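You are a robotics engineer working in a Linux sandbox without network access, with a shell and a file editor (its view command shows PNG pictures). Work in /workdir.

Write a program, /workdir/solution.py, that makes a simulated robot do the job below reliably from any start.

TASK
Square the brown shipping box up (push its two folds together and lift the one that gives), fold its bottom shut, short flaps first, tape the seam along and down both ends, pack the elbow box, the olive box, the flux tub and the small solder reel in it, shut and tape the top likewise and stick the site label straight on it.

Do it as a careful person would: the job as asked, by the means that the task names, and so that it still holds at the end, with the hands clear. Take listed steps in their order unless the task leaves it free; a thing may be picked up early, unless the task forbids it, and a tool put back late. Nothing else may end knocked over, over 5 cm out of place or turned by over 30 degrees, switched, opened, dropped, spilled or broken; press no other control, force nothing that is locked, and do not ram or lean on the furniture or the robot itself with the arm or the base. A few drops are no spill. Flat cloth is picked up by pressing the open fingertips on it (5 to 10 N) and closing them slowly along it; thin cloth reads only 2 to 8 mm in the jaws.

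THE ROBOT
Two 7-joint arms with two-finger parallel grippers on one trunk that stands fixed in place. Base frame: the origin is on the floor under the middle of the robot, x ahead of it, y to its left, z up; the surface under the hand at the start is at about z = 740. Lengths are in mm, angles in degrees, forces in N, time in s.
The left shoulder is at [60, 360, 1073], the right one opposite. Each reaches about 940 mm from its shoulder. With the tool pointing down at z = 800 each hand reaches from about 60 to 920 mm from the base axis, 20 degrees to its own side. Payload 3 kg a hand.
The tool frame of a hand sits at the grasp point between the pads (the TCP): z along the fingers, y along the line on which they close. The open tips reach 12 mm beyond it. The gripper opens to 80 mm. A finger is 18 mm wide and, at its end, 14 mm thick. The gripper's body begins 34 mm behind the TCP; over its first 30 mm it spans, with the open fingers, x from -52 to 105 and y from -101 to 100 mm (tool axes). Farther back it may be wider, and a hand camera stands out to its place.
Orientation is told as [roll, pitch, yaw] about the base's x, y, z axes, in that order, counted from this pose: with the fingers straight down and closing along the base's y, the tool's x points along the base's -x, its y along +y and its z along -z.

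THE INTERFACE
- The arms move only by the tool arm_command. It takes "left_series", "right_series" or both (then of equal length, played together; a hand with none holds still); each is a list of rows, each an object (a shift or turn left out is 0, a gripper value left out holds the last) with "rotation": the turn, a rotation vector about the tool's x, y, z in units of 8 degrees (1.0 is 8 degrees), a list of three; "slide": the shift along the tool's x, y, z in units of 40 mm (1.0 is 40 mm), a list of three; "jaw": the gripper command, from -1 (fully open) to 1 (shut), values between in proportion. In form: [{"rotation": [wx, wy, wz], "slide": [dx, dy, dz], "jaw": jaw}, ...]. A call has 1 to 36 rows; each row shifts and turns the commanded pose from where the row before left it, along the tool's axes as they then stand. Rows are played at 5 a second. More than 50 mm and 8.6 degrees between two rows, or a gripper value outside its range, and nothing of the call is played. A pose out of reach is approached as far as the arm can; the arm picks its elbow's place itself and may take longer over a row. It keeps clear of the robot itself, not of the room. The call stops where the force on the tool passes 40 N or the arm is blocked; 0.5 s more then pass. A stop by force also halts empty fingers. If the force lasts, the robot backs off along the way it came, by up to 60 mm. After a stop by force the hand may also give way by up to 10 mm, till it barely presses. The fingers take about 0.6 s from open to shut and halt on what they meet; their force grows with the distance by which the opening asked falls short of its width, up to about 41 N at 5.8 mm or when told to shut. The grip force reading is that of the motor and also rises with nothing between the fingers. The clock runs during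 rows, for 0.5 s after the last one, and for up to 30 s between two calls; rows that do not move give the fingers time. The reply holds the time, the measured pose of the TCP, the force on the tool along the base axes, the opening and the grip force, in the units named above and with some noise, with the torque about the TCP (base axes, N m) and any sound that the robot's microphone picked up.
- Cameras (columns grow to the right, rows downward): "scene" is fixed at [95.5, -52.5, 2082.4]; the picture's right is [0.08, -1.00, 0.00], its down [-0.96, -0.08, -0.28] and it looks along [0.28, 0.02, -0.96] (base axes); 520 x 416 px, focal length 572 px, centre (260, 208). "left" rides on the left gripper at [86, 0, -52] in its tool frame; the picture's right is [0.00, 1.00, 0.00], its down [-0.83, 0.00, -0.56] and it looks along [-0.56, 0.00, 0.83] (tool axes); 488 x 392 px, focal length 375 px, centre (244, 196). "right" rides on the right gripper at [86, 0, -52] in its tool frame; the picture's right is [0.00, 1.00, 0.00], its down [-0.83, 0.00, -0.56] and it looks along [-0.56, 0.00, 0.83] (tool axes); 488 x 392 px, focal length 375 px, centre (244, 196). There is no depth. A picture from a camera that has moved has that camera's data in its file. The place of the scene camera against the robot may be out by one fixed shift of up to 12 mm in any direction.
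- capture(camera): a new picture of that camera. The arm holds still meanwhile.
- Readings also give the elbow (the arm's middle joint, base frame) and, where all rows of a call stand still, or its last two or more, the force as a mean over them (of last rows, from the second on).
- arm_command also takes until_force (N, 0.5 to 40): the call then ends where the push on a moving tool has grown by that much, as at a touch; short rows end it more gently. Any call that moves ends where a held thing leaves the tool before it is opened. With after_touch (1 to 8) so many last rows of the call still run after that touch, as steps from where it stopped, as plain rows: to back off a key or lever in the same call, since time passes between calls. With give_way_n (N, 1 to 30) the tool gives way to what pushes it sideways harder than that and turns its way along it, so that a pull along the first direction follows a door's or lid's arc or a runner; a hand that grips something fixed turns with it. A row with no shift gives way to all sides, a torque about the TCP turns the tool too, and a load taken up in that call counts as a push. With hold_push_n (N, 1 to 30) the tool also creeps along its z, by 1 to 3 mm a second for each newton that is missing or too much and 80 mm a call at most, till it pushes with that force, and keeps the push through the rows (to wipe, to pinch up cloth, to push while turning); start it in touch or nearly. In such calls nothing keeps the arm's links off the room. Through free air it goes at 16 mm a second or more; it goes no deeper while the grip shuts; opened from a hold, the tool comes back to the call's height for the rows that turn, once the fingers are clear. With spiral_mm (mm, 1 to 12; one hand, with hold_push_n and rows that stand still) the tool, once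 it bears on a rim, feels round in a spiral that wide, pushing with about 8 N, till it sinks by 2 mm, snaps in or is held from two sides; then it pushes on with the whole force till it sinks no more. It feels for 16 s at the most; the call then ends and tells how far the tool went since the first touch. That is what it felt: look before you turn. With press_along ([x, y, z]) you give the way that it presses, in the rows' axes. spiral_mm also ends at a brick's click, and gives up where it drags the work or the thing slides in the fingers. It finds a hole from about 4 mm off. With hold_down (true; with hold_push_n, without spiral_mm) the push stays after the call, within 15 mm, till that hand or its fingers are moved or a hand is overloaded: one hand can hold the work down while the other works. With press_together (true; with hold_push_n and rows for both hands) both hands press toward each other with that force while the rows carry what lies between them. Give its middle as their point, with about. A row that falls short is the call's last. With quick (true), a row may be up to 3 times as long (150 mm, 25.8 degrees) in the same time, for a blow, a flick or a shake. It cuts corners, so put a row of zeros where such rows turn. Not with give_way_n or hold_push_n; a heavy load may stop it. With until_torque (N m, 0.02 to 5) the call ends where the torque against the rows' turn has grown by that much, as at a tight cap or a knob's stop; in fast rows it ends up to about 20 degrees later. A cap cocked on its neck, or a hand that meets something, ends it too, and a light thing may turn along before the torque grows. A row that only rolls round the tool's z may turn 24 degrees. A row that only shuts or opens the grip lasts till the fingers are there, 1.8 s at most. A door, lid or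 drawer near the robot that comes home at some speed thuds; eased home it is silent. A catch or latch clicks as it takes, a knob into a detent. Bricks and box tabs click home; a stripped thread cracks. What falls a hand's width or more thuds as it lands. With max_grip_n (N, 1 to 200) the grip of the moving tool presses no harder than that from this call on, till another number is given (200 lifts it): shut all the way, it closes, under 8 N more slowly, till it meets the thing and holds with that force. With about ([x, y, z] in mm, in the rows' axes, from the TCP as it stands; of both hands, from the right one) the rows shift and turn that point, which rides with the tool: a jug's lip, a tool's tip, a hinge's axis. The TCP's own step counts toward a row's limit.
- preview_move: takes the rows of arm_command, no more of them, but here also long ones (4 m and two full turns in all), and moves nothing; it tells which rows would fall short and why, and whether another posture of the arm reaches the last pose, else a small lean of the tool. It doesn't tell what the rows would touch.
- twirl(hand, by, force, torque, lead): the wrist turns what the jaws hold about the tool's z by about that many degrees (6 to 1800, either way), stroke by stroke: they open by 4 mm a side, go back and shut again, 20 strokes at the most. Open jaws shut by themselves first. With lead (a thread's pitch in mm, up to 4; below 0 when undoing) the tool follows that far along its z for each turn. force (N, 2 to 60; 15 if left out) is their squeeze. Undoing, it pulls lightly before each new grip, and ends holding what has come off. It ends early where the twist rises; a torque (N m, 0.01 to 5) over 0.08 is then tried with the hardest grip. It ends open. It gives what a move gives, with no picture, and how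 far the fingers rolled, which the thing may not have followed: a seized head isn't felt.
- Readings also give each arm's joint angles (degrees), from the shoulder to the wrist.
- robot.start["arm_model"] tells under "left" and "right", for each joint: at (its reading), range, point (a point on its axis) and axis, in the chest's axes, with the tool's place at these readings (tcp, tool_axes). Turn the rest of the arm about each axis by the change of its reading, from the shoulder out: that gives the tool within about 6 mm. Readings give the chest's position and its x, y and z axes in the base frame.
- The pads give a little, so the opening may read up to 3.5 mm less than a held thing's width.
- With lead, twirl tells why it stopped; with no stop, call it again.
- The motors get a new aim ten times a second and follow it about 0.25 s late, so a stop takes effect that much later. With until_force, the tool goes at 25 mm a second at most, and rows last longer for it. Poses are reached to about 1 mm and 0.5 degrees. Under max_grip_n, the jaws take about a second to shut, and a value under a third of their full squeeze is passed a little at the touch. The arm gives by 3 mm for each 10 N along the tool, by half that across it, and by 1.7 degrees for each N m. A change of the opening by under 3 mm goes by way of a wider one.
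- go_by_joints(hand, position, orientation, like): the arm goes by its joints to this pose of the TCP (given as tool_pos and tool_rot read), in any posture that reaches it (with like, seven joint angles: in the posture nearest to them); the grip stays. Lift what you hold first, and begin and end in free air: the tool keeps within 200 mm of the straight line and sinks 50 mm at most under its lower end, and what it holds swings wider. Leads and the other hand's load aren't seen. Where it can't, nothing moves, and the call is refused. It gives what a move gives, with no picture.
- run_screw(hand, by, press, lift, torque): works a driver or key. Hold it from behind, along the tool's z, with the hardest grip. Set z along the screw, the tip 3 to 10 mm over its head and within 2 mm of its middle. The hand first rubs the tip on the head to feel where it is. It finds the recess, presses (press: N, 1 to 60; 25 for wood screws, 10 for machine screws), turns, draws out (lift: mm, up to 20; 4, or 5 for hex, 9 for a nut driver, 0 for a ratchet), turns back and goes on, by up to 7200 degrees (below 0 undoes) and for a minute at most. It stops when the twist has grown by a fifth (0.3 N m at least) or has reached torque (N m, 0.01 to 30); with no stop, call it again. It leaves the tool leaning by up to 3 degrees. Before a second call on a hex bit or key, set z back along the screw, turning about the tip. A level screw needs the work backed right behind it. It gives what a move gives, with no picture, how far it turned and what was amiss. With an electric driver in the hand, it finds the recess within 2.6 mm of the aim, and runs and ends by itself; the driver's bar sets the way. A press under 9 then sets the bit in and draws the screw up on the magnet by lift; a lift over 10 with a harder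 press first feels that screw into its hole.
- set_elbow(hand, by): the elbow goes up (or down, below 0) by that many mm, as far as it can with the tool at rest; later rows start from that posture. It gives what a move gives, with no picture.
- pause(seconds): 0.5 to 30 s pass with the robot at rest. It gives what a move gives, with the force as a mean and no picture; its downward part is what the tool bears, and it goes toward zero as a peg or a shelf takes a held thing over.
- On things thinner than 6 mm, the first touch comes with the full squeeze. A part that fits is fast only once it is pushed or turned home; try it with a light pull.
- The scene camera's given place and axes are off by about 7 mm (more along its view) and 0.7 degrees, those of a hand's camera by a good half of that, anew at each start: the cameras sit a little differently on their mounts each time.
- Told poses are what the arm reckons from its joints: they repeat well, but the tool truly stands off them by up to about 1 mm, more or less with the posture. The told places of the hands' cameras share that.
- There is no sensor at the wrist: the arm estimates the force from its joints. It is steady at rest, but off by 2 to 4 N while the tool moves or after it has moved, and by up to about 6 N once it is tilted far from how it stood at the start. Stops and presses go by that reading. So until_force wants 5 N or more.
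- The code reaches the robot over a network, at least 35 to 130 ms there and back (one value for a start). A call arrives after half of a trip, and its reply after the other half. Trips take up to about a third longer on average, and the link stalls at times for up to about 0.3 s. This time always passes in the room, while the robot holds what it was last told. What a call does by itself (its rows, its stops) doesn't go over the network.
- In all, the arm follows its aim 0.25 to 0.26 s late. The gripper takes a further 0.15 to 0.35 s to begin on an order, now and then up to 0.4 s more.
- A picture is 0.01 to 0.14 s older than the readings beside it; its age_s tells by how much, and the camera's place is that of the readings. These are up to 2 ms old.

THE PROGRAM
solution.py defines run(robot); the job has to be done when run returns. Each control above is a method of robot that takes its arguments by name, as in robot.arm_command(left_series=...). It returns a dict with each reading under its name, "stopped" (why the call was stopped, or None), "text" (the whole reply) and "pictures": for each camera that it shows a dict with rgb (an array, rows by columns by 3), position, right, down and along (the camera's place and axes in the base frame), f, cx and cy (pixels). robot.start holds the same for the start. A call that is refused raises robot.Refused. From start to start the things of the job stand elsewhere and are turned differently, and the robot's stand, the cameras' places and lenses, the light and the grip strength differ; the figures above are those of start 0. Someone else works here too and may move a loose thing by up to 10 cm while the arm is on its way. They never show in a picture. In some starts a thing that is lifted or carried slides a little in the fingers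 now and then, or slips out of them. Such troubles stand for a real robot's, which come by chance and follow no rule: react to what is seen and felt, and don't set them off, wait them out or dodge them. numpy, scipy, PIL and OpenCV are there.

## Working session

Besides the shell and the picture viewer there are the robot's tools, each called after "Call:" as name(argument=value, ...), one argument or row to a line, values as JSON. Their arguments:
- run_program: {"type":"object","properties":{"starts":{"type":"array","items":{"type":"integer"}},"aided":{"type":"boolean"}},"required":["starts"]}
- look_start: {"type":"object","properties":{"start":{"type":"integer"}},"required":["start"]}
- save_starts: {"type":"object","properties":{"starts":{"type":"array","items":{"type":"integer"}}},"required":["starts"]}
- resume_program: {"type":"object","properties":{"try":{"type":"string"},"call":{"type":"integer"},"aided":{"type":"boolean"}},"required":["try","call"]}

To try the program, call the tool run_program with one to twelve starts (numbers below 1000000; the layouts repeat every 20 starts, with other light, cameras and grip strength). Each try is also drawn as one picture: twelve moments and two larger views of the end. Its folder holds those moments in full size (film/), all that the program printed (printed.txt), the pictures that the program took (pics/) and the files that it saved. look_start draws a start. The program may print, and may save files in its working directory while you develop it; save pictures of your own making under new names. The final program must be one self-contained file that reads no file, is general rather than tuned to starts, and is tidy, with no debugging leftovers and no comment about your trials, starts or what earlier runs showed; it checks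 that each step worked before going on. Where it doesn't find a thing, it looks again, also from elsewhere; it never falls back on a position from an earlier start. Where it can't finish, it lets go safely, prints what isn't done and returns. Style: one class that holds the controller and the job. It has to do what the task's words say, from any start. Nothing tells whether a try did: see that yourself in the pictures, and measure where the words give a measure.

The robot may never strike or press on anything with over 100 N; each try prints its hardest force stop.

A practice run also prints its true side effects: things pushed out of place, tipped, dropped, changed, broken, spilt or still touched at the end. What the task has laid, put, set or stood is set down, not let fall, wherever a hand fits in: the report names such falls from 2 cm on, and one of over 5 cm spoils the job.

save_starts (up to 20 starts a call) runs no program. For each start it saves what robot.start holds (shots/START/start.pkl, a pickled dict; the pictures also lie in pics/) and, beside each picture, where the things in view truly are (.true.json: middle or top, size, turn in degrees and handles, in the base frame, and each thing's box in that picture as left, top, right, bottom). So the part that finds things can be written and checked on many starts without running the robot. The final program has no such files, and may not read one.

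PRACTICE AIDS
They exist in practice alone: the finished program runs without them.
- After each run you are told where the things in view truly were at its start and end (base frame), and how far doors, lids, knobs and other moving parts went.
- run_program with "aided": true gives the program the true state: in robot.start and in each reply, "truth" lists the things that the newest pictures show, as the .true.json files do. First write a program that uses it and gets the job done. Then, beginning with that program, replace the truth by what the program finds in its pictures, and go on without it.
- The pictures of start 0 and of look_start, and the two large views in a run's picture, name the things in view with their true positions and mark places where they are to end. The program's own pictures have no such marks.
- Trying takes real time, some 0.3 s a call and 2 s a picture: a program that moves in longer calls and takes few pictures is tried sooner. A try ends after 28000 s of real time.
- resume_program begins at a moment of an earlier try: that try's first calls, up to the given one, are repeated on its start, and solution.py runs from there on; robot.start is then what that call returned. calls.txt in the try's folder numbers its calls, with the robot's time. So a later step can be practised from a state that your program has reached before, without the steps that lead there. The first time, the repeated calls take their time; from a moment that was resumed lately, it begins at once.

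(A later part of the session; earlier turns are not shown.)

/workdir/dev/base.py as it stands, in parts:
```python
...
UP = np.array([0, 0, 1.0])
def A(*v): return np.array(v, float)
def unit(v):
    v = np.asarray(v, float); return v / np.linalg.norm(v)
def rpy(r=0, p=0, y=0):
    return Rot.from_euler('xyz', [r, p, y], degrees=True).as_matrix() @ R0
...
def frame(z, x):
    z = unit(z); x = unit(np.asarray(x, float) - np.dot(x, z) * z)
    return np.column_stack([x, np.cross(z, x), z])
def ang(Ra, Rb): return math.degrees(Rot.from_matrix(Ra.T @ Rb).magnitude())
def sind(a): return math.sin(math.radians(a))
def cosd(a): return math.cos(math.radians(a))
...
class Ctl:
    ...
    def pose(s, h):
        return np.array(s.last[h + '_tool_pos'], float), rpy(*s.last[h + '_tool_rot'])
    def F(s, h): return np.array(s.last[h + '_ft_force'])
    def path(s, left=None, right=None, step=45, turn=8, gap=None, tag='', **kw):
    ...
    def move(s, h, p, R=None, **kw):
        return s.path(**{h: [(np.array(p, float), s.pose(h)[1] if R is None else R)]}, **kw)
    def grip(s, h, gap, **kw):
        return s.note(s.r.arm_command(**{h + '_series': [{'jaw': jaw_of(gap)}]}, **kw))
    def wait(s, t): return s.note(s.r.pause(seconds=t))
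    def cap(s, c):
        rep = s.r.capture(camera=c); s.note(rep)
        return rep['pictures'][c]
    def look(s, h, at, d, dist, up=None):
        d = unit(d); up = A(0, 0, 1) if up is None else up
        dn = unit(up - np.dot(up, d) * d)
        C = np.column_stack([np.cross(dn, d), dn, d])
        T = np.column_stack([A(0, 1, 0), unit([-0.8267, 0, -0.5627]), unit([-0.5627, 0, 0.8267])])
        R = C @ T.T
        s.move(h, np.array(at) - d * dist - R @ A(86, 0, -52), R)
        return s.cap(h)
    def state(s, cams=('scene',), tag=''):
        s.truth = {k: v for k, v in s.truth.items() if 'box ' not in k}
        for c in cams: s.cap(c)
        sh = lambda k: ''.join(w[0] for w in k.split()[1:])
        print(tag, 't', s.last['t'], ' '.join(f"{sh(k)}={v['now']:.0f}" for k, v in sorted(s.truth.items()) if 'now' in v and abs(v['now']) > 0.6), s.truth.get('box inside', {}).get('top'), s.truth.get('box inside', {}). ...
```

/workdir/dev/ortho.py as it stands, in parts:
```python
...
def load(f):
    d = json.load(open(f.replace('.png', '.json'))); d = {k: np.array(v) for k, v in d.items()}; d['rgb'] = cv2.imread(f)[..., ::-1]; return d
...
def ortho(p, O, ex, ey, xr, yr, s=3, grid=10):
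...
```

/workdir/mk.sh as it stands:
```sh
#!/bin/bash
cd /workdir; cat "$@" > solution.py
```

View /workdir/v/a.png

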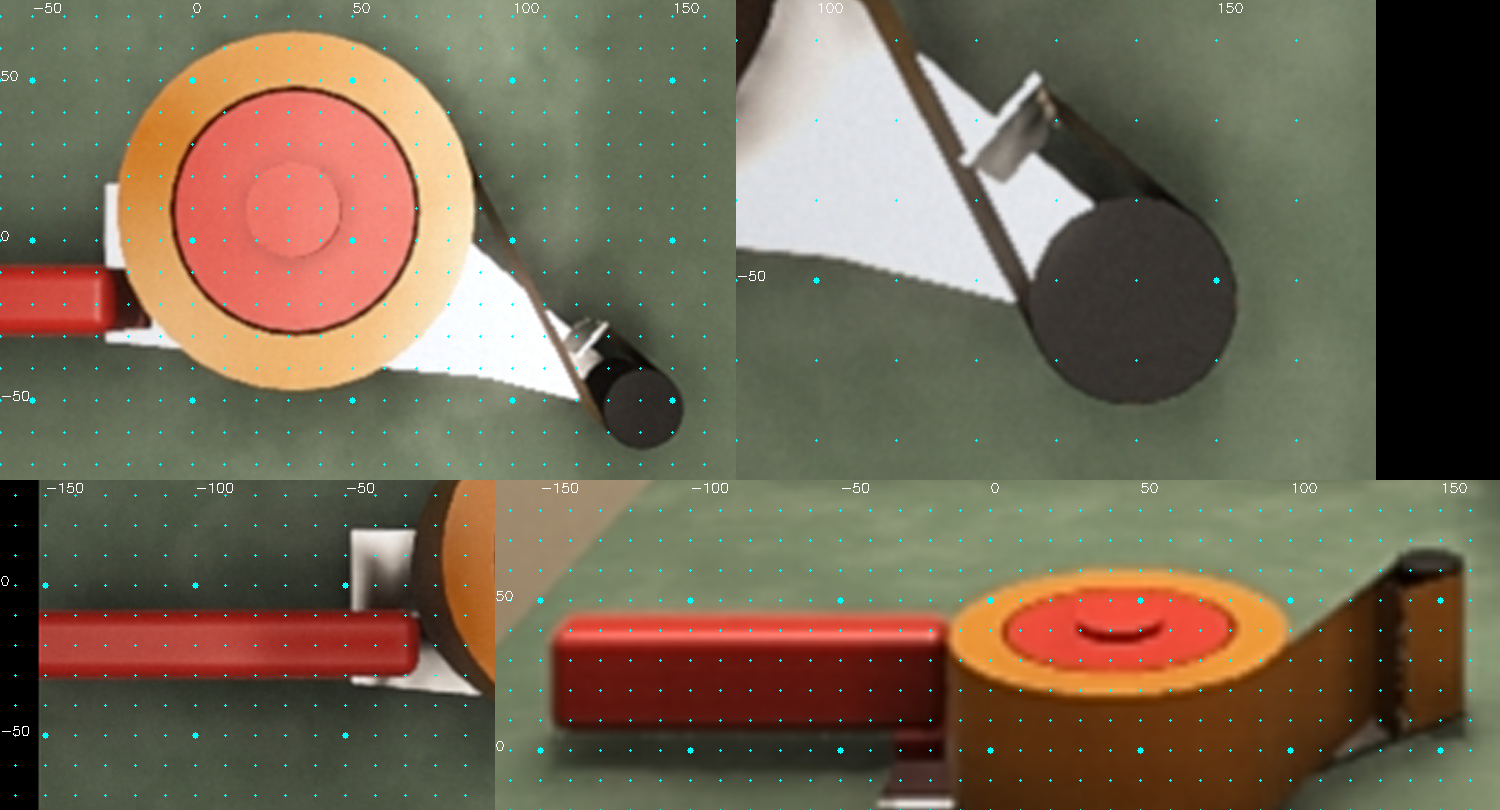

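```bash
cd /workdir
cat > dev/kin.py <<'EOF'
import pickle, sys
sys.path.insert(0, '/workdir/dev')
from base import *
ST = pickle.load(open('/workdir/shots/0/start.pkl', 'rb'))
def rod(a, t):
    K = np.array([[0, -a[2], a[1]], [a[2], 0, -a[0]], [-a[1], a[0], 0]]); return np.eye(3) + math.sin(t) * K + (1 - math.cos(t)) * K @ K
class Arm:
    def __init__(s, h):
        m = ST['arm_model'][h]; s.at = np.array(m['at']); s.rng = np.array(m['range'])
        s.P = np.array(m['point']) + A(0, 0, 1073); s.Ax = np.array([unit(a) for a in m['axis']])
        s.tcp = np.array(m['tcp']) + A(0, 0, 1073); s.R = np.array(m['tool_axes']).T
    def fk(s, q):
        R = np.eye(3); t = np.zeros(3); P = []; Ax = []
        for i in range(7):
            p = R @ s.P[i] + t; a = R @ s.Ax[i]; P.append(p); Ax.append(a)
            Ri = rod(a, math.radians(q[i] - s.at[i])); R = Ri @ R; t = Ri @ (t - p) + p
        return R @ s.tcp + t, R @ s.R, np.array(P), np.array(Ax)
    def margin(s, q): return np.minimum(q - s.rng[:, 0], s.rng[:, 1] - q)
    def ik(s, p, R, q, it=40, null=1.0):
        q = q.copy()
        for k in range(it):
            pt, Rt, P, Ax = s.fk(q)
            e = np.r_[(p - pt) / 300, Rot.from_matrix(R @ Rt.T).as_rotvec()]
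            J = np.vstack([np.cross(Ax, pt - P).T / 300, Ax.T])
            Ji = J.T @ np.linalg.inv(J @ J.T + 1e-3 * np.eye(6))
            lo = q - s.rng[:, 0]; hi = s.rng[:, 1] - q
            g = np.exp(-lo / 12) - np.exp(-hi / 12)
            dq = Ji @ e + (np.eye(7) - Ji @ J) @ g * 0.15 * null * (k < it - 4)
            dq *= min(1, 0.3 / (abs(dq).max() + 1e-9))
            q = np.clip(q + np.degrees(dq), s.rng[:, 0] + 1, s.rng[:, 1] - 1)
        pt, Rt, P, Ax = s.fk(q)
        return q, np.linalg.norm(p - pt) + 5 * ang(R, Rt), P
    def track(s, poses, q, it=10):
        out = []
        for p, R in poses:
            q, e, P = s.ik(p, R, q, it); out.append((q, e, P))
        return out
def dense(ws, step=40, turn=10):
    out = [ws[0]]
    for (p0, R0_), (p1, R1) in zip(ws, ws[1:]):
        n = max(1, math.ceil(np.linalg.norm(p1 - p0) / step), math.ceil(ang(R0_, R1) / turn)); rv = Rot.from_matrix(R0_.T @ R1).as_rotvec()
        out += [(p0 + (p1 - p0) * i / n, R0_ @ Rot.from_rotvec(rv * i / n).as_matrix()) for i in range(1, n + 1)]
    return out
EOF
cat > dev/k1.py <<'EOF'
from kin import *
arm = Arm('right')
def gunpose(roller, T, g, obl, flip):
    gx = -UP * cosd(g) + T * sind(g); gy = -T * cosd(g) - UP * sind(g); gz = np.cross(gx, gy)
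    p = roller - 201 * gx + 32.5 * gy
    return p, frame(-gz * cosd(obl) + gx * sind(obl), gx if flip else -gx)
for obl, flip in ((0, 0), (20, 0)):
  for a in (-30, 0, 30, 60, 75, 90, 105):
    T = A(-sind(a), cosd(a), 0); row = []
    for c in [(440, -120), (440, -280), (490, -200), (540, -150), (540, -280), (700, -230)]:
        worst = 99; err = 0
        for top in (930, 845):
            C = A(*c, top)
            ws = [gunpose(C - T * 137 - UP * 45, T, 50, obl, flip), gunpose(C - T * 137 + UP * 13, T, 40, obl, flip), gunpose(C - T * 80 + UP * 13, T, 10, obl, flip), gunpose(C + T * 137 + UP * 13, T, -10, obl, flip), gunpose(C + T * 137 - UP * 40, T, -55, obl, flip), gunpose(C + T * 150 - UP * 65, T, -20, obl, flip)]
            pre = dense([(A(450, -520, 1000), rpy()), ws[0]])
            r0 = arm.track(pre, arm.at, 6); r = arm.track(dense(ws), r0[-1][0], 8)
            err = max(err, max(x[1] for x in r)); worst = min(worst, min(arm.margin(x[0]).min() for x in r))
        row.append(f'{err:4.0f}/{worst:2.0f}')
    print(obl, a, ' '.join(row), flush=True)
EOF
cd dev && time python3 k1.py
```

```text
0 -30 1297/ 1 1540/ 1 1230/ 1  556/ 1  201/ 1    0/ 6
0 0  365/ 1  822/ 1  425/ 1  288/ 1  468/ 1  294/ 1
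0 30  580/ 1  260/ 1  662/ 1  548/ 1  646/ 1  452/ 1
0 60  319/ 1 1234/ 1  318/ 1   90/ 1  632/ 1 2390/ 1
0 75  612/ 1  738/ 1 1204/ 1  273/ 1  431/ 1 2204/ 1
0 90 1060/ 1  175/ 1  356/ 1  229/ 1   39/ 1 2302/ 1
0 105  282/ 1    0/ 5    7/ 1   81/ 1  100/ 1  315/ 1
20 -30  813/ 1  617/ 1 1635/ 1  716/ 1  438/ 1 1059/ 1
20 0  757/ 1   36/ 1  658/ 1  479/ 1  676/ 1  451/ 1
20 30  590/ 1  140/ 1  275/ 1  281/ 1  224/ 1  295/ 1
20 60   45/ 1 1328/ 1  200/ 1  274/ 1  433/ 1 2232/ 1
20 75  339/ 1  501/ 1 1334/ 1  213/ 1 1773/ 1 2368/ 1
20 90 1306/ 1  732/ 1  408/ 1 2267/ 1  197/ 1 2196/ 1
20 105  925/ 1   62/ 1 2066/ 1 2208/ 1 2123/ 1 2211/ 1
real	0m13.734s
user	0m13.677s
sys	0m0.108s
```

```bash
cd /workdir/dev && python3 - <<'EOF'
from kin import *
np.set_printoptions(precision=2)
for h in ('left','right'):
    a=Arm(h); p,R,P,Ax=a.fk(np.zeros(7)); print(p,R.round(2).tolist()); print(np.c_[P,Ax])
EOF
```

```text
[ -27.91  359.91 1979.93] [[1.0, -0.0, -0.0], [0.0, 1.0, -0.0], [0.0, 0.0, 1.0]]
[[  60.    360.   1073.      0.      0.     -1.  ]
 [  60.    360.   1073.      0.      1.      0.  ]
 [  60.01  360.01 1388.95    0.      0.     -1.  ]
 [ 142.53  360.   1388.98   -0.      1.      0.  ]
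 [  60.08  359.95 1772.95    0.      0.     -1.  ]
 [  60.08  359.95 1772.95   -0.      1.      0.  ]
 [ -27.88  359.93 1879.93    0.      0.     -1.  ]]
[ -28.17 -359.99 1979.91] [[1.0, 0.0, -0.0], [-0.0, 1.0, -0.0], [0.0, 0.0, 1.0]]
[[  60.   -360.   1073.      0.      0.      1.  ]
 [  60.   -360.   1073.      0.      1.      0.  ]
 [  60.03 -359.97 1388.98    0.      0.      1.  ]
 [ 142.47 -359.99 1388.98    0.      1.      0.  ]
 [  59.9  -359.98 1772.93   -0.     -0.      1.  ]
 [  59.9  -359.98 1772.93    0.      1.      0.  ]
 [ -28.14 -359.99 1879.91   -0.     -0.      1.  ]]
```

```bash
cd /workdir/dev && cat >> kin.py <<'EOF'
LO = A(-164, -99, -164, 6, -164, -33, -209); HI = A(164, 99, 164, 174, 164, 179, 119)
def _rz(t):
    c, s, o = np.cos(t), np.sin(t), np.zeros_like(t); return np.stack([c, -s, o, s, c, o, o, o, o + 1], -1).reshape(-1, 3, 3)
def _ry(t):
    c, s, o = np.cos(t), np.sin(t), np.zeros_like(t); return np.stack([c, o, s, o, o + 1, o, -s, o, c], -1).reshape(-1, 3, 3)
def all_ik(h, p, R, step=1.0):
    """every posture (joints, elbow, wrist)"""
    if h == 'left':
        M = np.diag([1, -1, 1.0]); p = M @ p; R = M @ R @ M
    S = A(60, -360, 1073); q7 = np.radians(np.arange(LO[6], HI[6], step))
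    R6 = R @ _rz(-q7); W = p - 207 * R[:, 2] + 88 * R6[:, :, 0]; w = W - S
    a, b = math.hypot(316, 82.5), math.hypot(384, 82.5)
    cg = ((w ** 2).sum(1) - a * a - b * b) / (2 * a * b); ok = abs(cg) < 1
    q4 = np.arccos(np.clip(cg, -1, 1)) + math.atan2(82.5, 316) + math.atan2(82.5, 384)
    w4 = _ry(-q4) @ A(82.5, 0, 316) + A(-82.5, 0, 384); w6 = np.einsum('nji,nj->ni', R6, w)
    s5 = -w6[:, 1] / w4[:, 0]; ok &= abs(s5) <= 1; s5 = np.clip(s5, -1, 1); out = []
    for q5 in (np.arcsin(s5), (2 * np.pi - np.arcsin(s5)) % (2 * np.pi) - np.pi):
        q6 = np.arctan2(np.cos(q5) * w4[:, 0], w4[:, 2]) - np.arctan2(w6[:, 0], w6[:, 2]); q6 = (q6 + 1.5) % (2 * np.pi) - 1.5
        R3 = R6 @ _ry(-q6) @ _rz(-q5) @ _ry(-q4); E = S + R3 @ A(82.5, 0, 316)
        for sg in (1, -1):
            q2 = sg * np.arccos(np.clip(R3[:, 2, 2], -1, 1)); q1 = np.arctan2(sg * R3[:, 1, 2], sg * R3[:, 0, 2]); q3 = np.arctan2(sg * R3[:, 2, 1], -sg * R3[:, 2, 0])
            out.append(np.c_[np.degrees(np.c_[q1, q2, q3, q4, q5, q6, q7]), E, W][ok])
    o = np.vstack(out); m = np.minimum(o[:, :7] - LO, HI - o[:, :7]).min(1)
    o = np.c_[o, m][m > 0]
    if h == 'left': o[:, [8, 11]] *= -1
    return o
def best_path(h, poses, zmin=860, q0=None, jump=22, step=2.0):
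    """the continuous posture path with the greatest least margin"""
    prev = None; hist = []
    for k, (p, R) in enumerate(poses):
        o = all_ik(h, p, R, step); o = o[(o[:, 9] > zmin + 20) & (o[:, 12] > zmin)]
        if k == 0 and q0 is not None: o = o[abs(o[:, 3:7] - q0[3:7]).max(1) < 40]
        if not len(o): return -k - 100, None
        sc = o[:, 13]; arg = None
        if prev is not None:
            near = (abs(o[:, None, 3:7] - prev[None, :, 3:7]).max(2) < jump) & (np.linalg.norm(o[:, None, 7:10] - prev[None, :, 7:10], axis=2) < 90)
            M = np.where(near, ps[None], -1); arg = M.argmax(1); sc = np.minimum(sc, M.max(1))
            if sc.max() < 0: return -k, None
        prev, ps = o, sc; hist.append((o, arg))
    i = ps.argmax(); best = ps[i]; qs = []
    for o, arg in hist[::-1]:
        qs.append(o[i]); i = arg[i] if arg is not None else 0
    return best, np.array(qs[::-1])
EOF
cat > k1.py <<'EOF'
from kin import *
arm = Arm('right')
def gunpose(roller, T, g, obl, flip):
    gx = -UP * cosd(g) + T * sind(g); gy = -T * cosd(g) - UP * sind(g); gz = np.cross(gx, gy)
    p = roller - 201 * gx + 32.5 * gy
    return p, frame(-gz * cosd(obl) + gx * sind(obl), gx if flip else -gx)
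o = all_ik('right', A(560.5, -144.3, 1040.7), rpy(), 1); print(o[abs(o[:, 6] - 23) < .5]); print(arm.fk(o[5, :7])[0], Arm('left').fk(all_ik('left', A(500,100,900), rpy(20,10,30))[7,:7])[0])
def tape(c, T, top, obl, flip):
    C = A(*c, top)
    return dense([gunpose(C - T * 137 - UP * 45, T, 45, obl, flip), gunpose(C - T * 137 + UP * 13, T, 35, obl, flip), gunpose(C - T * 80 + UP * 13, T, 10, obl, flip), gunpose(C + T * 137 + UP * 13, T, -10, obl, flip), gunpose(C + T * 137 - UP * 40, T, -45, obl, flip), gunpose(C + T * 150 - UP * 65, T, -20, obl, flip)], 25, 6)
for obl, flip in ((0, 0), (0, 1), (20, 0)):
  for a in (-30, 0, 30, 60, 75, 90, 105, 120, 150, 180):
    T = A(-sind(a), cosd(a), 0); row = []
    for c in [(440, -120), (440, -280), (490, -200), (540, -150), (540, -280), (700, -230)]:
        row.append('/'.join(f'{best_path("right", tape(c, T, top, obl, flip))[0]:4.0f}' for top in (930, 845)))
    print(obl, flip, f'{a:4d}', ' '.join(row), flush=True)
EOF
time python3 k1.py
```

```text
[[  38.6    1.4  -15.4  121.6    0.4   57.1   23.   141.7 -322.7 1387.   479.5 -178.7 1247.7   52.4]]
[ 560.5 -144.3 1040.7] [500. 100. 900.]
0 0  -30 -100/  -2 -100/-103 -100/  -3    3/   6 -100/   0   13/  18
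0 0    0 -102/-106    1/-111 -108/-108 -104/-106 -112/-110 -107/-107
0 0   30  -30/-113    0/-119    1/-117 -117/-116 -123/-121 -122/-121
0 0   60 -124/-124  -19/ -18 -126/   2 -128/  10    2/   5 -100/-100
0 0   75 -126/   1  -21/ -20  -23/ -22    8/   9  -25/ -25 -100/-100
0 0   90  -22/ -22    5/   7 -125/-125  -27/ -27    6/-100 -100/-100
0 0  105 -126/-126   18/  18   10/  12 -100/-100 -100/-100 -100/-100
0 0  120   10/  14   18/  22 -100/-100 -100/-100 -100/-100 -100/-100
0 0  150 -100/-100   20/  24 -100/-100 -100/-100 -100/-100 -100/-100
0 0  180 -100/-100   25/  35 -100/-100 -100/-100 -100/-100 -100/-100
0 1  -30 -100/ -15 -100/-103 -100/-104  -18/ -18 -100/ -24  -20/ -20
0 1    0 -102/  -4    1/-111 -108/-108 -104/-106 -112/-110 -107/-107
0 1   30  -30/-113  -25/-118    1/-117 -117/-116 -123/-121 -122/-121
0 1   60 -124/-123  -19/ -18 -126/ -24 -128/ -27    2/ -27 -100/-100
0 1   75 -126/ -24  -21/ -20  -23/ -22    2/ -27  -25/ -25 -100/-100
0 1   90  -22/ -22  -27/ -26 -125/-125  -27/ -27    4/-100 -100/-100
0 1  105 -126/-126    7/   7    5/   4 -100/-100 -100/-100 -100/-100
0 1  120    7/   6   22/  22 -100/-100 -100/-100 -100/-100 -100/-100
0 1  150 -100/-100   38/  28 -100/-100 -100/-100 -100/-100 -100/-100
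0 1  180 -100/-100   18/  22 -100/-100 -100/-100 -100/-100 -100/-100
20 0  -30 -100/-100 -100/-102 -100/-100 -100/-101    3/-105 -100/-100
20 0    0    9/   1   14/   5   15/   5   10/ -26   21/  10   16/   5
20 0   30   19/  13    9/   4   22/  10   23/  10   16/   2   14/   3
20 0   60    8/ -32  -20/ -19    0/-125    8/-126  -27/-127 -100/-100
20 0   75 -127/-125 -122/ -20  -23/ -22    2/   0  -25/ -24 -100/-100
20 0   90  -23/ -22 -128/-125 -124/ -23 -100/-100 -100/-100 -100/-100
20 0  105 -125/ -24   12/  10 -100/-100 -100/-100 -100/-100 -100/-100
20 0  120 -100/-100    2/-100 -100/-100 -100/-100 -100/-100 -100/-100
20 0  150 -100/-100 -100/-100 -100/-100 -100/-100 -100/-100 -100/-100
20 0  180 -100/-100   40/  40 -100/-100 -100/-100 -100/-100 -100/-100
real	0m15.204s
user	0m15.130s
sys	0m0.253s
```

```bash
cd /workdir
cat > dev/e1.py <<'EOF'
def run(robot):
    c = Ctl(robot)
    G = A(465, -489, 769); g = -62
    c.move('right', G + A(g, -17.5, 120), rpy(0, 0, 0), gap=60)
    c.move('right', G + A(g, -17.5, 0), step=25, tag='down')
    c.grip('right', 0); c.wait(1); print(c.last['right_finger_gap'], c.last['right_finger_force'], c.F('right'), c.last['right_wrist_torque'])
    c.move('right', G + A(g, -17.5, 150), step=20, tag='lift'); c.wait(1); print(c.last['right_finger_gap'], c.F('right'), c.last['right_wrist_torque'])
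    def gun(tag):
        c.cap('scene'); t = c.truth.get('red tape gun'); p, R = c.pose('right')
        print(tag, 'gun in tool', R.T @ (np.array(t['centre']) - p), R.T @ (np.array(t['handles'][0]) - p), t['yaw'], t['tilt'], 'F', c.F('right'), 'gap', c.last['right_finger_gap'], c.last['right_wrist_torque'])
    gun('lifted')
    a = 120; T = A(-sind(a), cosd(a), 0)
    def gp(roller, gam):
        gx = -UP * cosd(gam) + T * sind(gam); gy = -T * cosd(gam) - UP * sind(gam); gz = np.cross(gx, gy)
        return roller - (141 - g) * gx + 32.5 * gy, frame(-gz, -gx)
    P0 = A(520, -250, 767)
    c.path(right=[(A(480, -400, 1080), rpy()), gp(P0 + UP * 60, 20)], tag='over'); print(c.last['right_joint angles'])
    c.move('left', A(420, 0, 950), rpy(0, 0, -60))
    c.look('left', P0 + T * 40 + UP * 20, [0.45, -0.85, -0.35], 300)
    gun('over')
    c.path(right=[gp(P0 + UP * 8, 20)]); c.wait(.6); print(c.F('right'))
    c.path(right=[gp(P0 - UP * 10, 20)], until_force=5, tag='touch'); c.cap('left')
    z = c.pose('right')[0][2] - gp(P0, 20)[0][2]; print('z', z); P0 = P0 + UP * (z - 1.5)
    for d in (0, 15, 40, 80, 120):
        c.path(right=[gp(P0 + T * d, 20)], step=8, tag=f'd{d}'); c.cap('left'); gun('')
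    c.path(right=[gp(P0 + T * 120 + UP * 30, 20)], step=8, tag='up'); c.cap('left'); gun('')
    c.state(('scene', 'left'))
EOF
./mk.sh dev/base.py dev/e1.py
```

```text
(no output)
```

Call:
run_program(
  starts=[9],
  aided=true,
)

```text
start 9: the program ran to its end; ended at 36 s after 36 calls; force stops 0; side effects: order gun is still touched; picture: runs/014_start9/film.png
truly, at the start (base frame, mm): brown shipping box middle [445.0, -85.0, 742.0], turned -90.0 degrees; elbow box middle [450.0, 225.0, 764.0], turned -90.0 degrees; brown shipping box inside top [400.0, -85.0, 828.0], turned -90.0 degrees; olive box middle [360.0, 128.0, 760.0], turned -90.0 degrees; flux tub middle [450.0, 125.0, 764.0], turned -90.0 degrees; small solder reel middle [360.0, 230.0, 759.0], turned -90.0 degrees; site label middle [589.0, 140.0, 815.0], turned -90.0 degrees; brown shipping box front top flap middle [539.0, -85.0, 742.0], turned to 0.0 degrees (shut 90.0, open 0.0); brown shipping box back top flap middle [539.0, -255.0, 752.0], turned to 0.0 degrees (shut 90.0, open 0.0); brown shipping box left top flap middle [535.0, -50.0, 749.0], turned to 0.0 degrees (shut 90.0, open 0.0); shipping box leaflet middle [815.0, -170.0, 873.0], turned -90.0 degrees; brown shipping box back wall middle [445.0, -255.0, 752.0], turned to 178.0 degrees (shut 90.0, open 0.0); brown shipping box left wall middle [445.0, -50.0, 749.0], turned to 2.0 degrees (shut 90.0, open 0.0); brown shipping box front bottom flap middle [351.0, -85.0, 742.0], turned to 0.0 degrees (shut 90.0, open 0.0); brown shipping box left bottom flap middle [355.0, -50.0, 749.0], turned to 0.0 degrees (shut 90.0, open 0.0); brown shipping box back bottom flap middle [351.0, -255.0, 752.0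], turned to 0.0 degrees (shut 90.0, open 0.0)
truly, at the end (base frame, mm): brown shipping box middle [445.0, -85.0, 742.0], turned -90.0 degrees; elbow box middle [450.0, 225.0, 764.0], turned -90.0 degrees; brown shipping box inside top [400.0, -85.0, 828.0], turned -90.0 degrees; olive box middle [360.0, 128.0, 760.0], turned -90.0 degrees; flux tub middle [450.0, 125.0, 764.0], turned -90.0 degrees; small solder reel middle [360.0, 230.0, 759.0], turned -90.0 degrees; site label middle [589.0, 140.0, 815.0], turned -90.0 degrees; red tape gun middle [499.0, -262.0, 904.0], turned -149.0 degrees; brown shipping box front bottom flap middle [351.0, -85.0, 742.0], turned to -0.0 degrees (shut 90.0, open 0.0); brown shipping box left bottom flap middle [355.0, -50.0, 749.0], turned to 0.0 degrees (shut 90.0, open 0.0); brown shipping box left wall middle [445.0, -50.0, 749.0], turned to 2.0 degrees (shut 90.0, open 0.0); brown shipping box left top flap middle [535.0, -50.0, 749.0], turned to 0.0 degrees (shut 90.0, open 0.0); brown shipping box front top flap middle [539.0, -85.0, 742.0], turned to 0.0 degrees (shut 90.0, open 0.0); brown shipping box back wall middle [445.0, -255.0, 752.0], turned to 178.0 degrees (shut 90.0, open 0.0); brown shipping box back bottom flap middle [351.0, -255.0, 752.0], turned to 0.0 degrees (shut 90.0, open 0.0); brown shipping box back top flap middle [539.0, -255.0, 751.0], turned to 0.3 degrees (shut 90.0, open 0.0)
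truly, parts that move: brown shipping box front top flap turns from 90 (shut) to 0 (open) degrees: 0 at the start, 0 to 0 on the way, 0 at the end; brown shipping box back top flap turns from 90 (shut) to 0 (open) degrees: 0 at the start, 0 to 0.3 on the way, 0.3 at the end; brown shipping box left top flap turns from 90 (shut) to 0 (open) degrees: 0 at the start, 0 to 0 on the way, 0 at the end; brown shipping box back wall turns from 90 (shut) to 0 (open) degrees: 178 at the start, 178 to 178 on the way, 178 at the end; brown shipping box left wall turns from 90 (shut) to 0 (open) degrees: 2 at the start, 2 to 2 on the way, 2 at the end; brown shipping box front bottom flap turns from 90 (shut) to 0 (open) degrees: 0 at the start, 0 to 0 on the way, -0 at the end; brown shipping box left bottom flap turns from 90 (shut) to 0 (open) degrees: 0 at the start, 0 to 0 on the way, 0 at the end; brown shipping box back bottom flap turns from 90 (shut) to 0 (open) degrees: 0 at the start, 0 to 0 on the way, 0 at the end
down r [ 401.9 -507.3  768.9] err [-1.1 -0.8 -0.1] 0.1 F [ 1.  -0.4  2. ] gap 59.9 
21.8 43.8 [0.8 0.  0.9] [0.12, -0.04, -0.29]
lift r [ 403.4 -507.1  919.5] err [ 0.4 -0.6  0.5] 0.6 F [ 1.2  0.2 -4.3] gap 21.8 
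21.8 [ 1.2 -0.5 -4.1] [0.08, 0.43, -0.22]
lifted gun in tool [-63.1  17.2  -0. ] [30.9  0.  -0.2] 0.0 0 F [ 1.2 -0.5 -4.1] gap 21.8 [0.08, 0.43, -0.22]
over r [ 607.4 -200.6 1006.7] err [ 0.8 -0.6  0.1] 0.3 F [ 0.7 -2.6 -2.7] gap 21.8 
[-1.0, 38.8, -4.6, 93.3, 66.9, 116.9, 61.2]
over gun in tool [-62.6  17.2   0.8] [31.2  0.   0.9] -151.0 90 F [ 1.3 -1.5 -1.2] gap 21.8 [-0.18, -0.51, 0.04]
[ 1.7 -1.6 -2.9]
touch r [ 606.5 -200.4  943.6] err [-0.1 -0.4  7. ] 0.5 F [ 0.5 -1.9 -1.1] gap 21.8 stopped in row 1 (right hand): the force on the tool changed by as muc
z -3.0419473614550725
d0 r [ 606.3 -199.2  943.4] err [-0.3  0.8  1.3] 0.5 F [ 1.2 -2.   4.9] gap 21.8 
 gun in tool [-62.3  17.3   1.1] [31.8  0.5  0.5] -150.0 90 F [ 1.2 -2.   4.9] gap 21.8 [-0.6, 0.03, -0.01]
d15 r [ 593.4 -208.   943.3] err [-0.2 -0.5  1.2] 0.4 F [ 2.4 -1.6  6. ] gap 21.8 
 gun in tool [-62.2  17.1   0.8] [30.8  0.6  0.5] -151.0 90 F [ 2.4 -1.6  6. ] gap 21.8 [-0.14, 0.53, -0.05]
d40 r [ 572.8 -219.8  942.9] err [0.9 0.2 0.8] 0.3 F [ 3.2 -1.1  8.7] gap 21.8 
 gun in tool [-63.   16.7   0.9] [31.1  0.1  0.5] -151.0 90 F [ 3.2 -1.1  8.7] gap 21.8 [-0.48, 0.57, 0.14]
d80 r [ 537.9 -240.   940.4] err [ 0.6  0.  -1.7] 0.5 F [ 3.9 -0.9 11.3] gap 21.8 
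 gun in tool [-62.7  16.3   0.2] [30.6  0.2  0.7] -150.0 90 F [ 3.9 -0.9 11.3] gap 21.8 [-0.38, 0.81, 0.25]
d120 r [ 502.1 -259.7  940.1] err [-0.6  0.3 -2. ] 0.2 F [ 2.9 -1.4 11.6] gap 21.8 
 gun in tool [-62.4  16.1   1. ] [31.1  0.7  0. ] -151.0 90 F [ 2.9 -1.4 11.6] gap 21.8 [-0.6, 0.67, 0.21]
up r [ 501.6 -261.   968.6] err [-1.1 -1.  -3.5] 2.4 F [ 0.3 -1.7 -2.6] gap 21.8 
 gun in tool [-62.4  16.9   0.9] [30.7 -0.4  0.4] -149.0 90 F [ 0.3 -1.7 -2.6] gap 21.8 [-0.19, -0.33, -0.13]
 t 35.5 bw=178 lw=2 [400.0, -85.0, 828.0] -90.0 tilt 0
```

```bash
cd /workdir; ls; ls runs; ls runs/014_start9/pics; cat dev/base.py; cat dev/e1.py
```

```text
dev
mk.sh
mont.py
pics
runs
shots
solution.py
start0
v
002_start9
003_start9
004_start9
005_start9
006_start9
007_start9
008_start9
009_start9
010_start9
011_start9
012_start9
013_start9
014_start9
000_left.json
000_left.png
000_right.json
000_right.png
000_scene.json
000_scene.png
009_scene.json
009_scene.png
014_left.json
014_left.png
015_scene.json
015_scene.png
019_left.json
019_left.png
021_left.json
021_left.png
022_scene.json
022_scene.png
024_left.json
024_left.png
025_scene.json
025_scene.png
027_left.json
027_left.png
028_scene.json
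028_scene.png
030_left.json
030_left.png
031_scene.json
031_scene.png
033_left.json
033_left.png
034_scene.json
034_scene.png
036_left.json
036_left.png
037_scene.json
037_scene.png
038_scene.json
038_scene.png
039_left.json
039_left.png
import numpy as np, cv2, math
from scipy.spatial.transform import Rotation as Rot
np.set_printoptions(suppress=True, precision=1, linewidth=200)
R0 = np.diag([-1.0, 1.0, -1.0])
UP = np.array([0, 0, 1.0])
def A(*v): return np.array(v, float)
def unit(v):
    v = np.asarray(v, float); return v / np.linalg.norm(v)
def rpy(r=0, p=0, y=0):
    return Rot.from_euler('xyz', [r, p, y], degrees=True).as_matrix() @ R0
def to_rpy(R):
    return Rot.from_matrix(R @ R0).as_euler('xyz', degrees=True)
def rot(axis, deg):
    return Rot.from_rotvec(unit(axis) * math.radians(deg)).as_matrix()
def frame(z, x):
    z = unit(z); x = unit(np.asarray(x, float) - np.dot(x, z) * z)
    return np.column_stack([x, np.cross(z, x), z])
def ang(Ra, Rb): return math.degrees(Rot.from_matrix(Ra.T @ Rb).magnitude())
def sind(a): return math.sin(math.radians(a))
def cosd(a): return math.cos(math.radians(a))
def jaw_of(gap): return float(np.clip(1 - gap / 40, -1, 1))
class Ctl:
    def __init__(s, robot):
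        s.r = robot; s.last = {}; s.truth = {}; s.quiet = False
        s.note(robot.start)
    def note(s, rep):
        s.last = {**s.last, **rep}
        for t in rep.get('truth', []) or []:
            s.truth[t['name'].replace('brown shipping ', '')] = t
        return rep
    def pose(s, h):
        return np.array(s.last[h + '_tool_pos'], float), rpy(*s.last[h + '_tool_rot'])
    def F(s, h): return np.array(s.last[h + '_ft_force'])
    def path(s, left=None, right=None, step=45, turn=8, gap=None, tag='', **kw):
        ways = {h: w for h, w in (('left', left), ('right', right)) if w is not None}
        cur = {h: s.pose(h) for h in ways}; rows = {h: [] for h in ways}
        for k in range(len(next(iter(ways.values())))):
            n = 1
            for h in ways:
                p, R = ways[h][k][:2]
                n = max(n, math.ceil(np.linalg.norm(p - cur[h][0]) / step), math.ceil(ang(cur[h][1], R) / turn))
            for h in ways:
                (p0, Ra), (p1, Rb) = cur[h], ways[h][k][:2]
                rv = Rot.from_matrix(Ra.T @ Rb).as_rotvec()
                for i in range(n):
                    R = Ra @ Rot.from_rotvec(rv * i / n).as_matrix()
                    rows[h].append({'slide': [float(x) for x in R.T @ (p1 - p0) / n / 40], 'rotation': [float(x) for x in np.degrees(rv / n) / 8]})
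                cur[h] = (np.array(p1, float), Rb)
        if gap is not None:
            for h in ways: rows[h][0]['jaw'] = jaw_of(gap)
        N = len(rows[h])
        for i in range(0, N, 36):
            rep = s.note(s.r.arm_command(**{h + '_series': rows[h][i:i + 36] for h in ways}, **kw))
            if rep['stopped']: break
        for h in ways:
            q, Rq = s.pose(h); e = q - cur[h][0]
            if tag or np.linalg.norm(e) > 4 or ang(Rq, cur[h][1]) > 2 or rep['stopped']:
                print(tag, h[0], q, 'err', e, round(ang(Rq, cur[h][1]), 1), 'F', s.F(h), 'gap', rep[h + '_finger_gap'], (rep['stopped'] or '')[:70])
        return rep
    def move(s, h, p, R=None, **kw):
        return s.path(**{h: [(np.array(p, float), s.pose(h)[1] if R is None else R)]}, **kw)
    def grip(s, h, gap, **kw):
        return s.note(s.r.arm_command(**{h + '_series': [{'jaw': jaw_of(gap)}]}, **kw))
    def wait(s, t): return s.note(s.r.pause(seconds=t))
    def cap(s, c):
        rep = s.r.capture(camera=c); s.note(rep)
        return rep['pictures'][c]
    def look(s, h, at, d, dist, up=None):
        d = unit(d); up = A(0, 0, 1) if up is None else up
        dn = unit(up - np.dot(up, d) * d)
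        C = np.column_stack([np.cross(dn, d), dn, d])
        T = np.column_stack([A(0, 1, 0), unit([-0.8267, 0, -0.5627]), unit([-0.5627, 0, 0.8267])])
        R = C @ T.T
        s.move(h, np.array(at) - d * dist - R @ A(86, 0, -52), R)
        return s.cap(h)
    def state(s, cams=('scene',), tag=''):
        s.truth = {k: v for k, v in s.truth.items() if 'box ' not in k}
        for c in cams: s.cap(c)
        sh = lambda k: ''.join(w[0] for w in k.split()[1:])
        print(tag, 't', s.last['t'], ' '.join(f"{sh(k)}={v['now']:.0f}" for k, v in sorted(s.truth.items()) if 'now' in v and abs(v['now']) > 0.6), s.truth.get('box inside', {}).get('top'), s.truth.get('box inside', {}).get('yaw'), 'tilt', s.truth.get('box', {}).get('tilt'))
def run(robot):
    c = Ctl(robot)
    G = A(465, -489, 769); g = -62
    c.move('right', G + A(g, -17.5, 120), rpy(0, 0, 0), gap=60)
    c.move('right', G + A(g, -17.5, 0), step=25, tag='down')
    c.grip('right', 0); c.wait(1); print(c.last['right_finger_gap'], c.last['right_finger_force'], c.F('right'), c.last['right_wrist_torque'])
    c.move('right', G + A(g, -17.5, 150), step=20, tag='lift'); c.wait(1); print(c.last['right_finger_gap'], c.F('right'), c.last['right_wrist_torque'])
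    def gun(tag):
        c.cap('scene'); t = c.truth.get('red tape gun'); p, R = c.pose('right')
        print(tag, 'gun in tool', R.T @ (np.array(t['centre']) - p), R.T @ (np.array(t['handles'][0]) - p), t['yaw'], t['tilt'], 'F', c.F('right'), 'gap', c.last['right_finger_gap'], c.last['right_wrist_torque'])
    gun('lifted')
    a = 120; T = A(-sind(a), cosd(a), 0)
    def gp(roller, gam):
        gx = -UP * cosd(gam) + T * sind(gam); gy = -T * cosd(gam) - UP * sind(gam); gz = np.cross(gx, gy)
        return roller - (141 - g) * gx + 32.5 * gy, frame(-gz, -gx)
    P0 = A(520, -250, 767)
    c.path(right=[(A(480, -400, 1080), rpy()), gp(P0 + UP * 60, 20)], tag='over'); print(c.last['right_joint angles'])
    c.move('left', A(420, 0, 950), rpy(0, 0, -60))
    c.look('left', P0 + T * 40 + UP * 20, [0.45, -0.85, -0.35], 300)
    gun('over')
    c.path(right=[gp(P0 + UP * 8, 20)]); c.wait(.6); print(c.F('right'))
    c.path(right=[gp(P0 - UP * 10, 20)], until_force=5, tag='touch'); c.cap('left')
    z = c.pose('right')[0][2] - gp(P0, 20)[0][2]; print('z', z); P0 = P0 + UP * (z - 1.5)
    for d in (0, 15, 40, 80, 120):
        c.path(right=[gp(P0 + T * d, 20)], step=8, tag=f'd{d}'); c.cap('left'); gun('')
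    c.path(right=[gp(P0 + T * 120 + UP * 30, 20)], step=8, tag='up'); c.cap('left'); gun('')
    c.state(('scene', 'left'))
```

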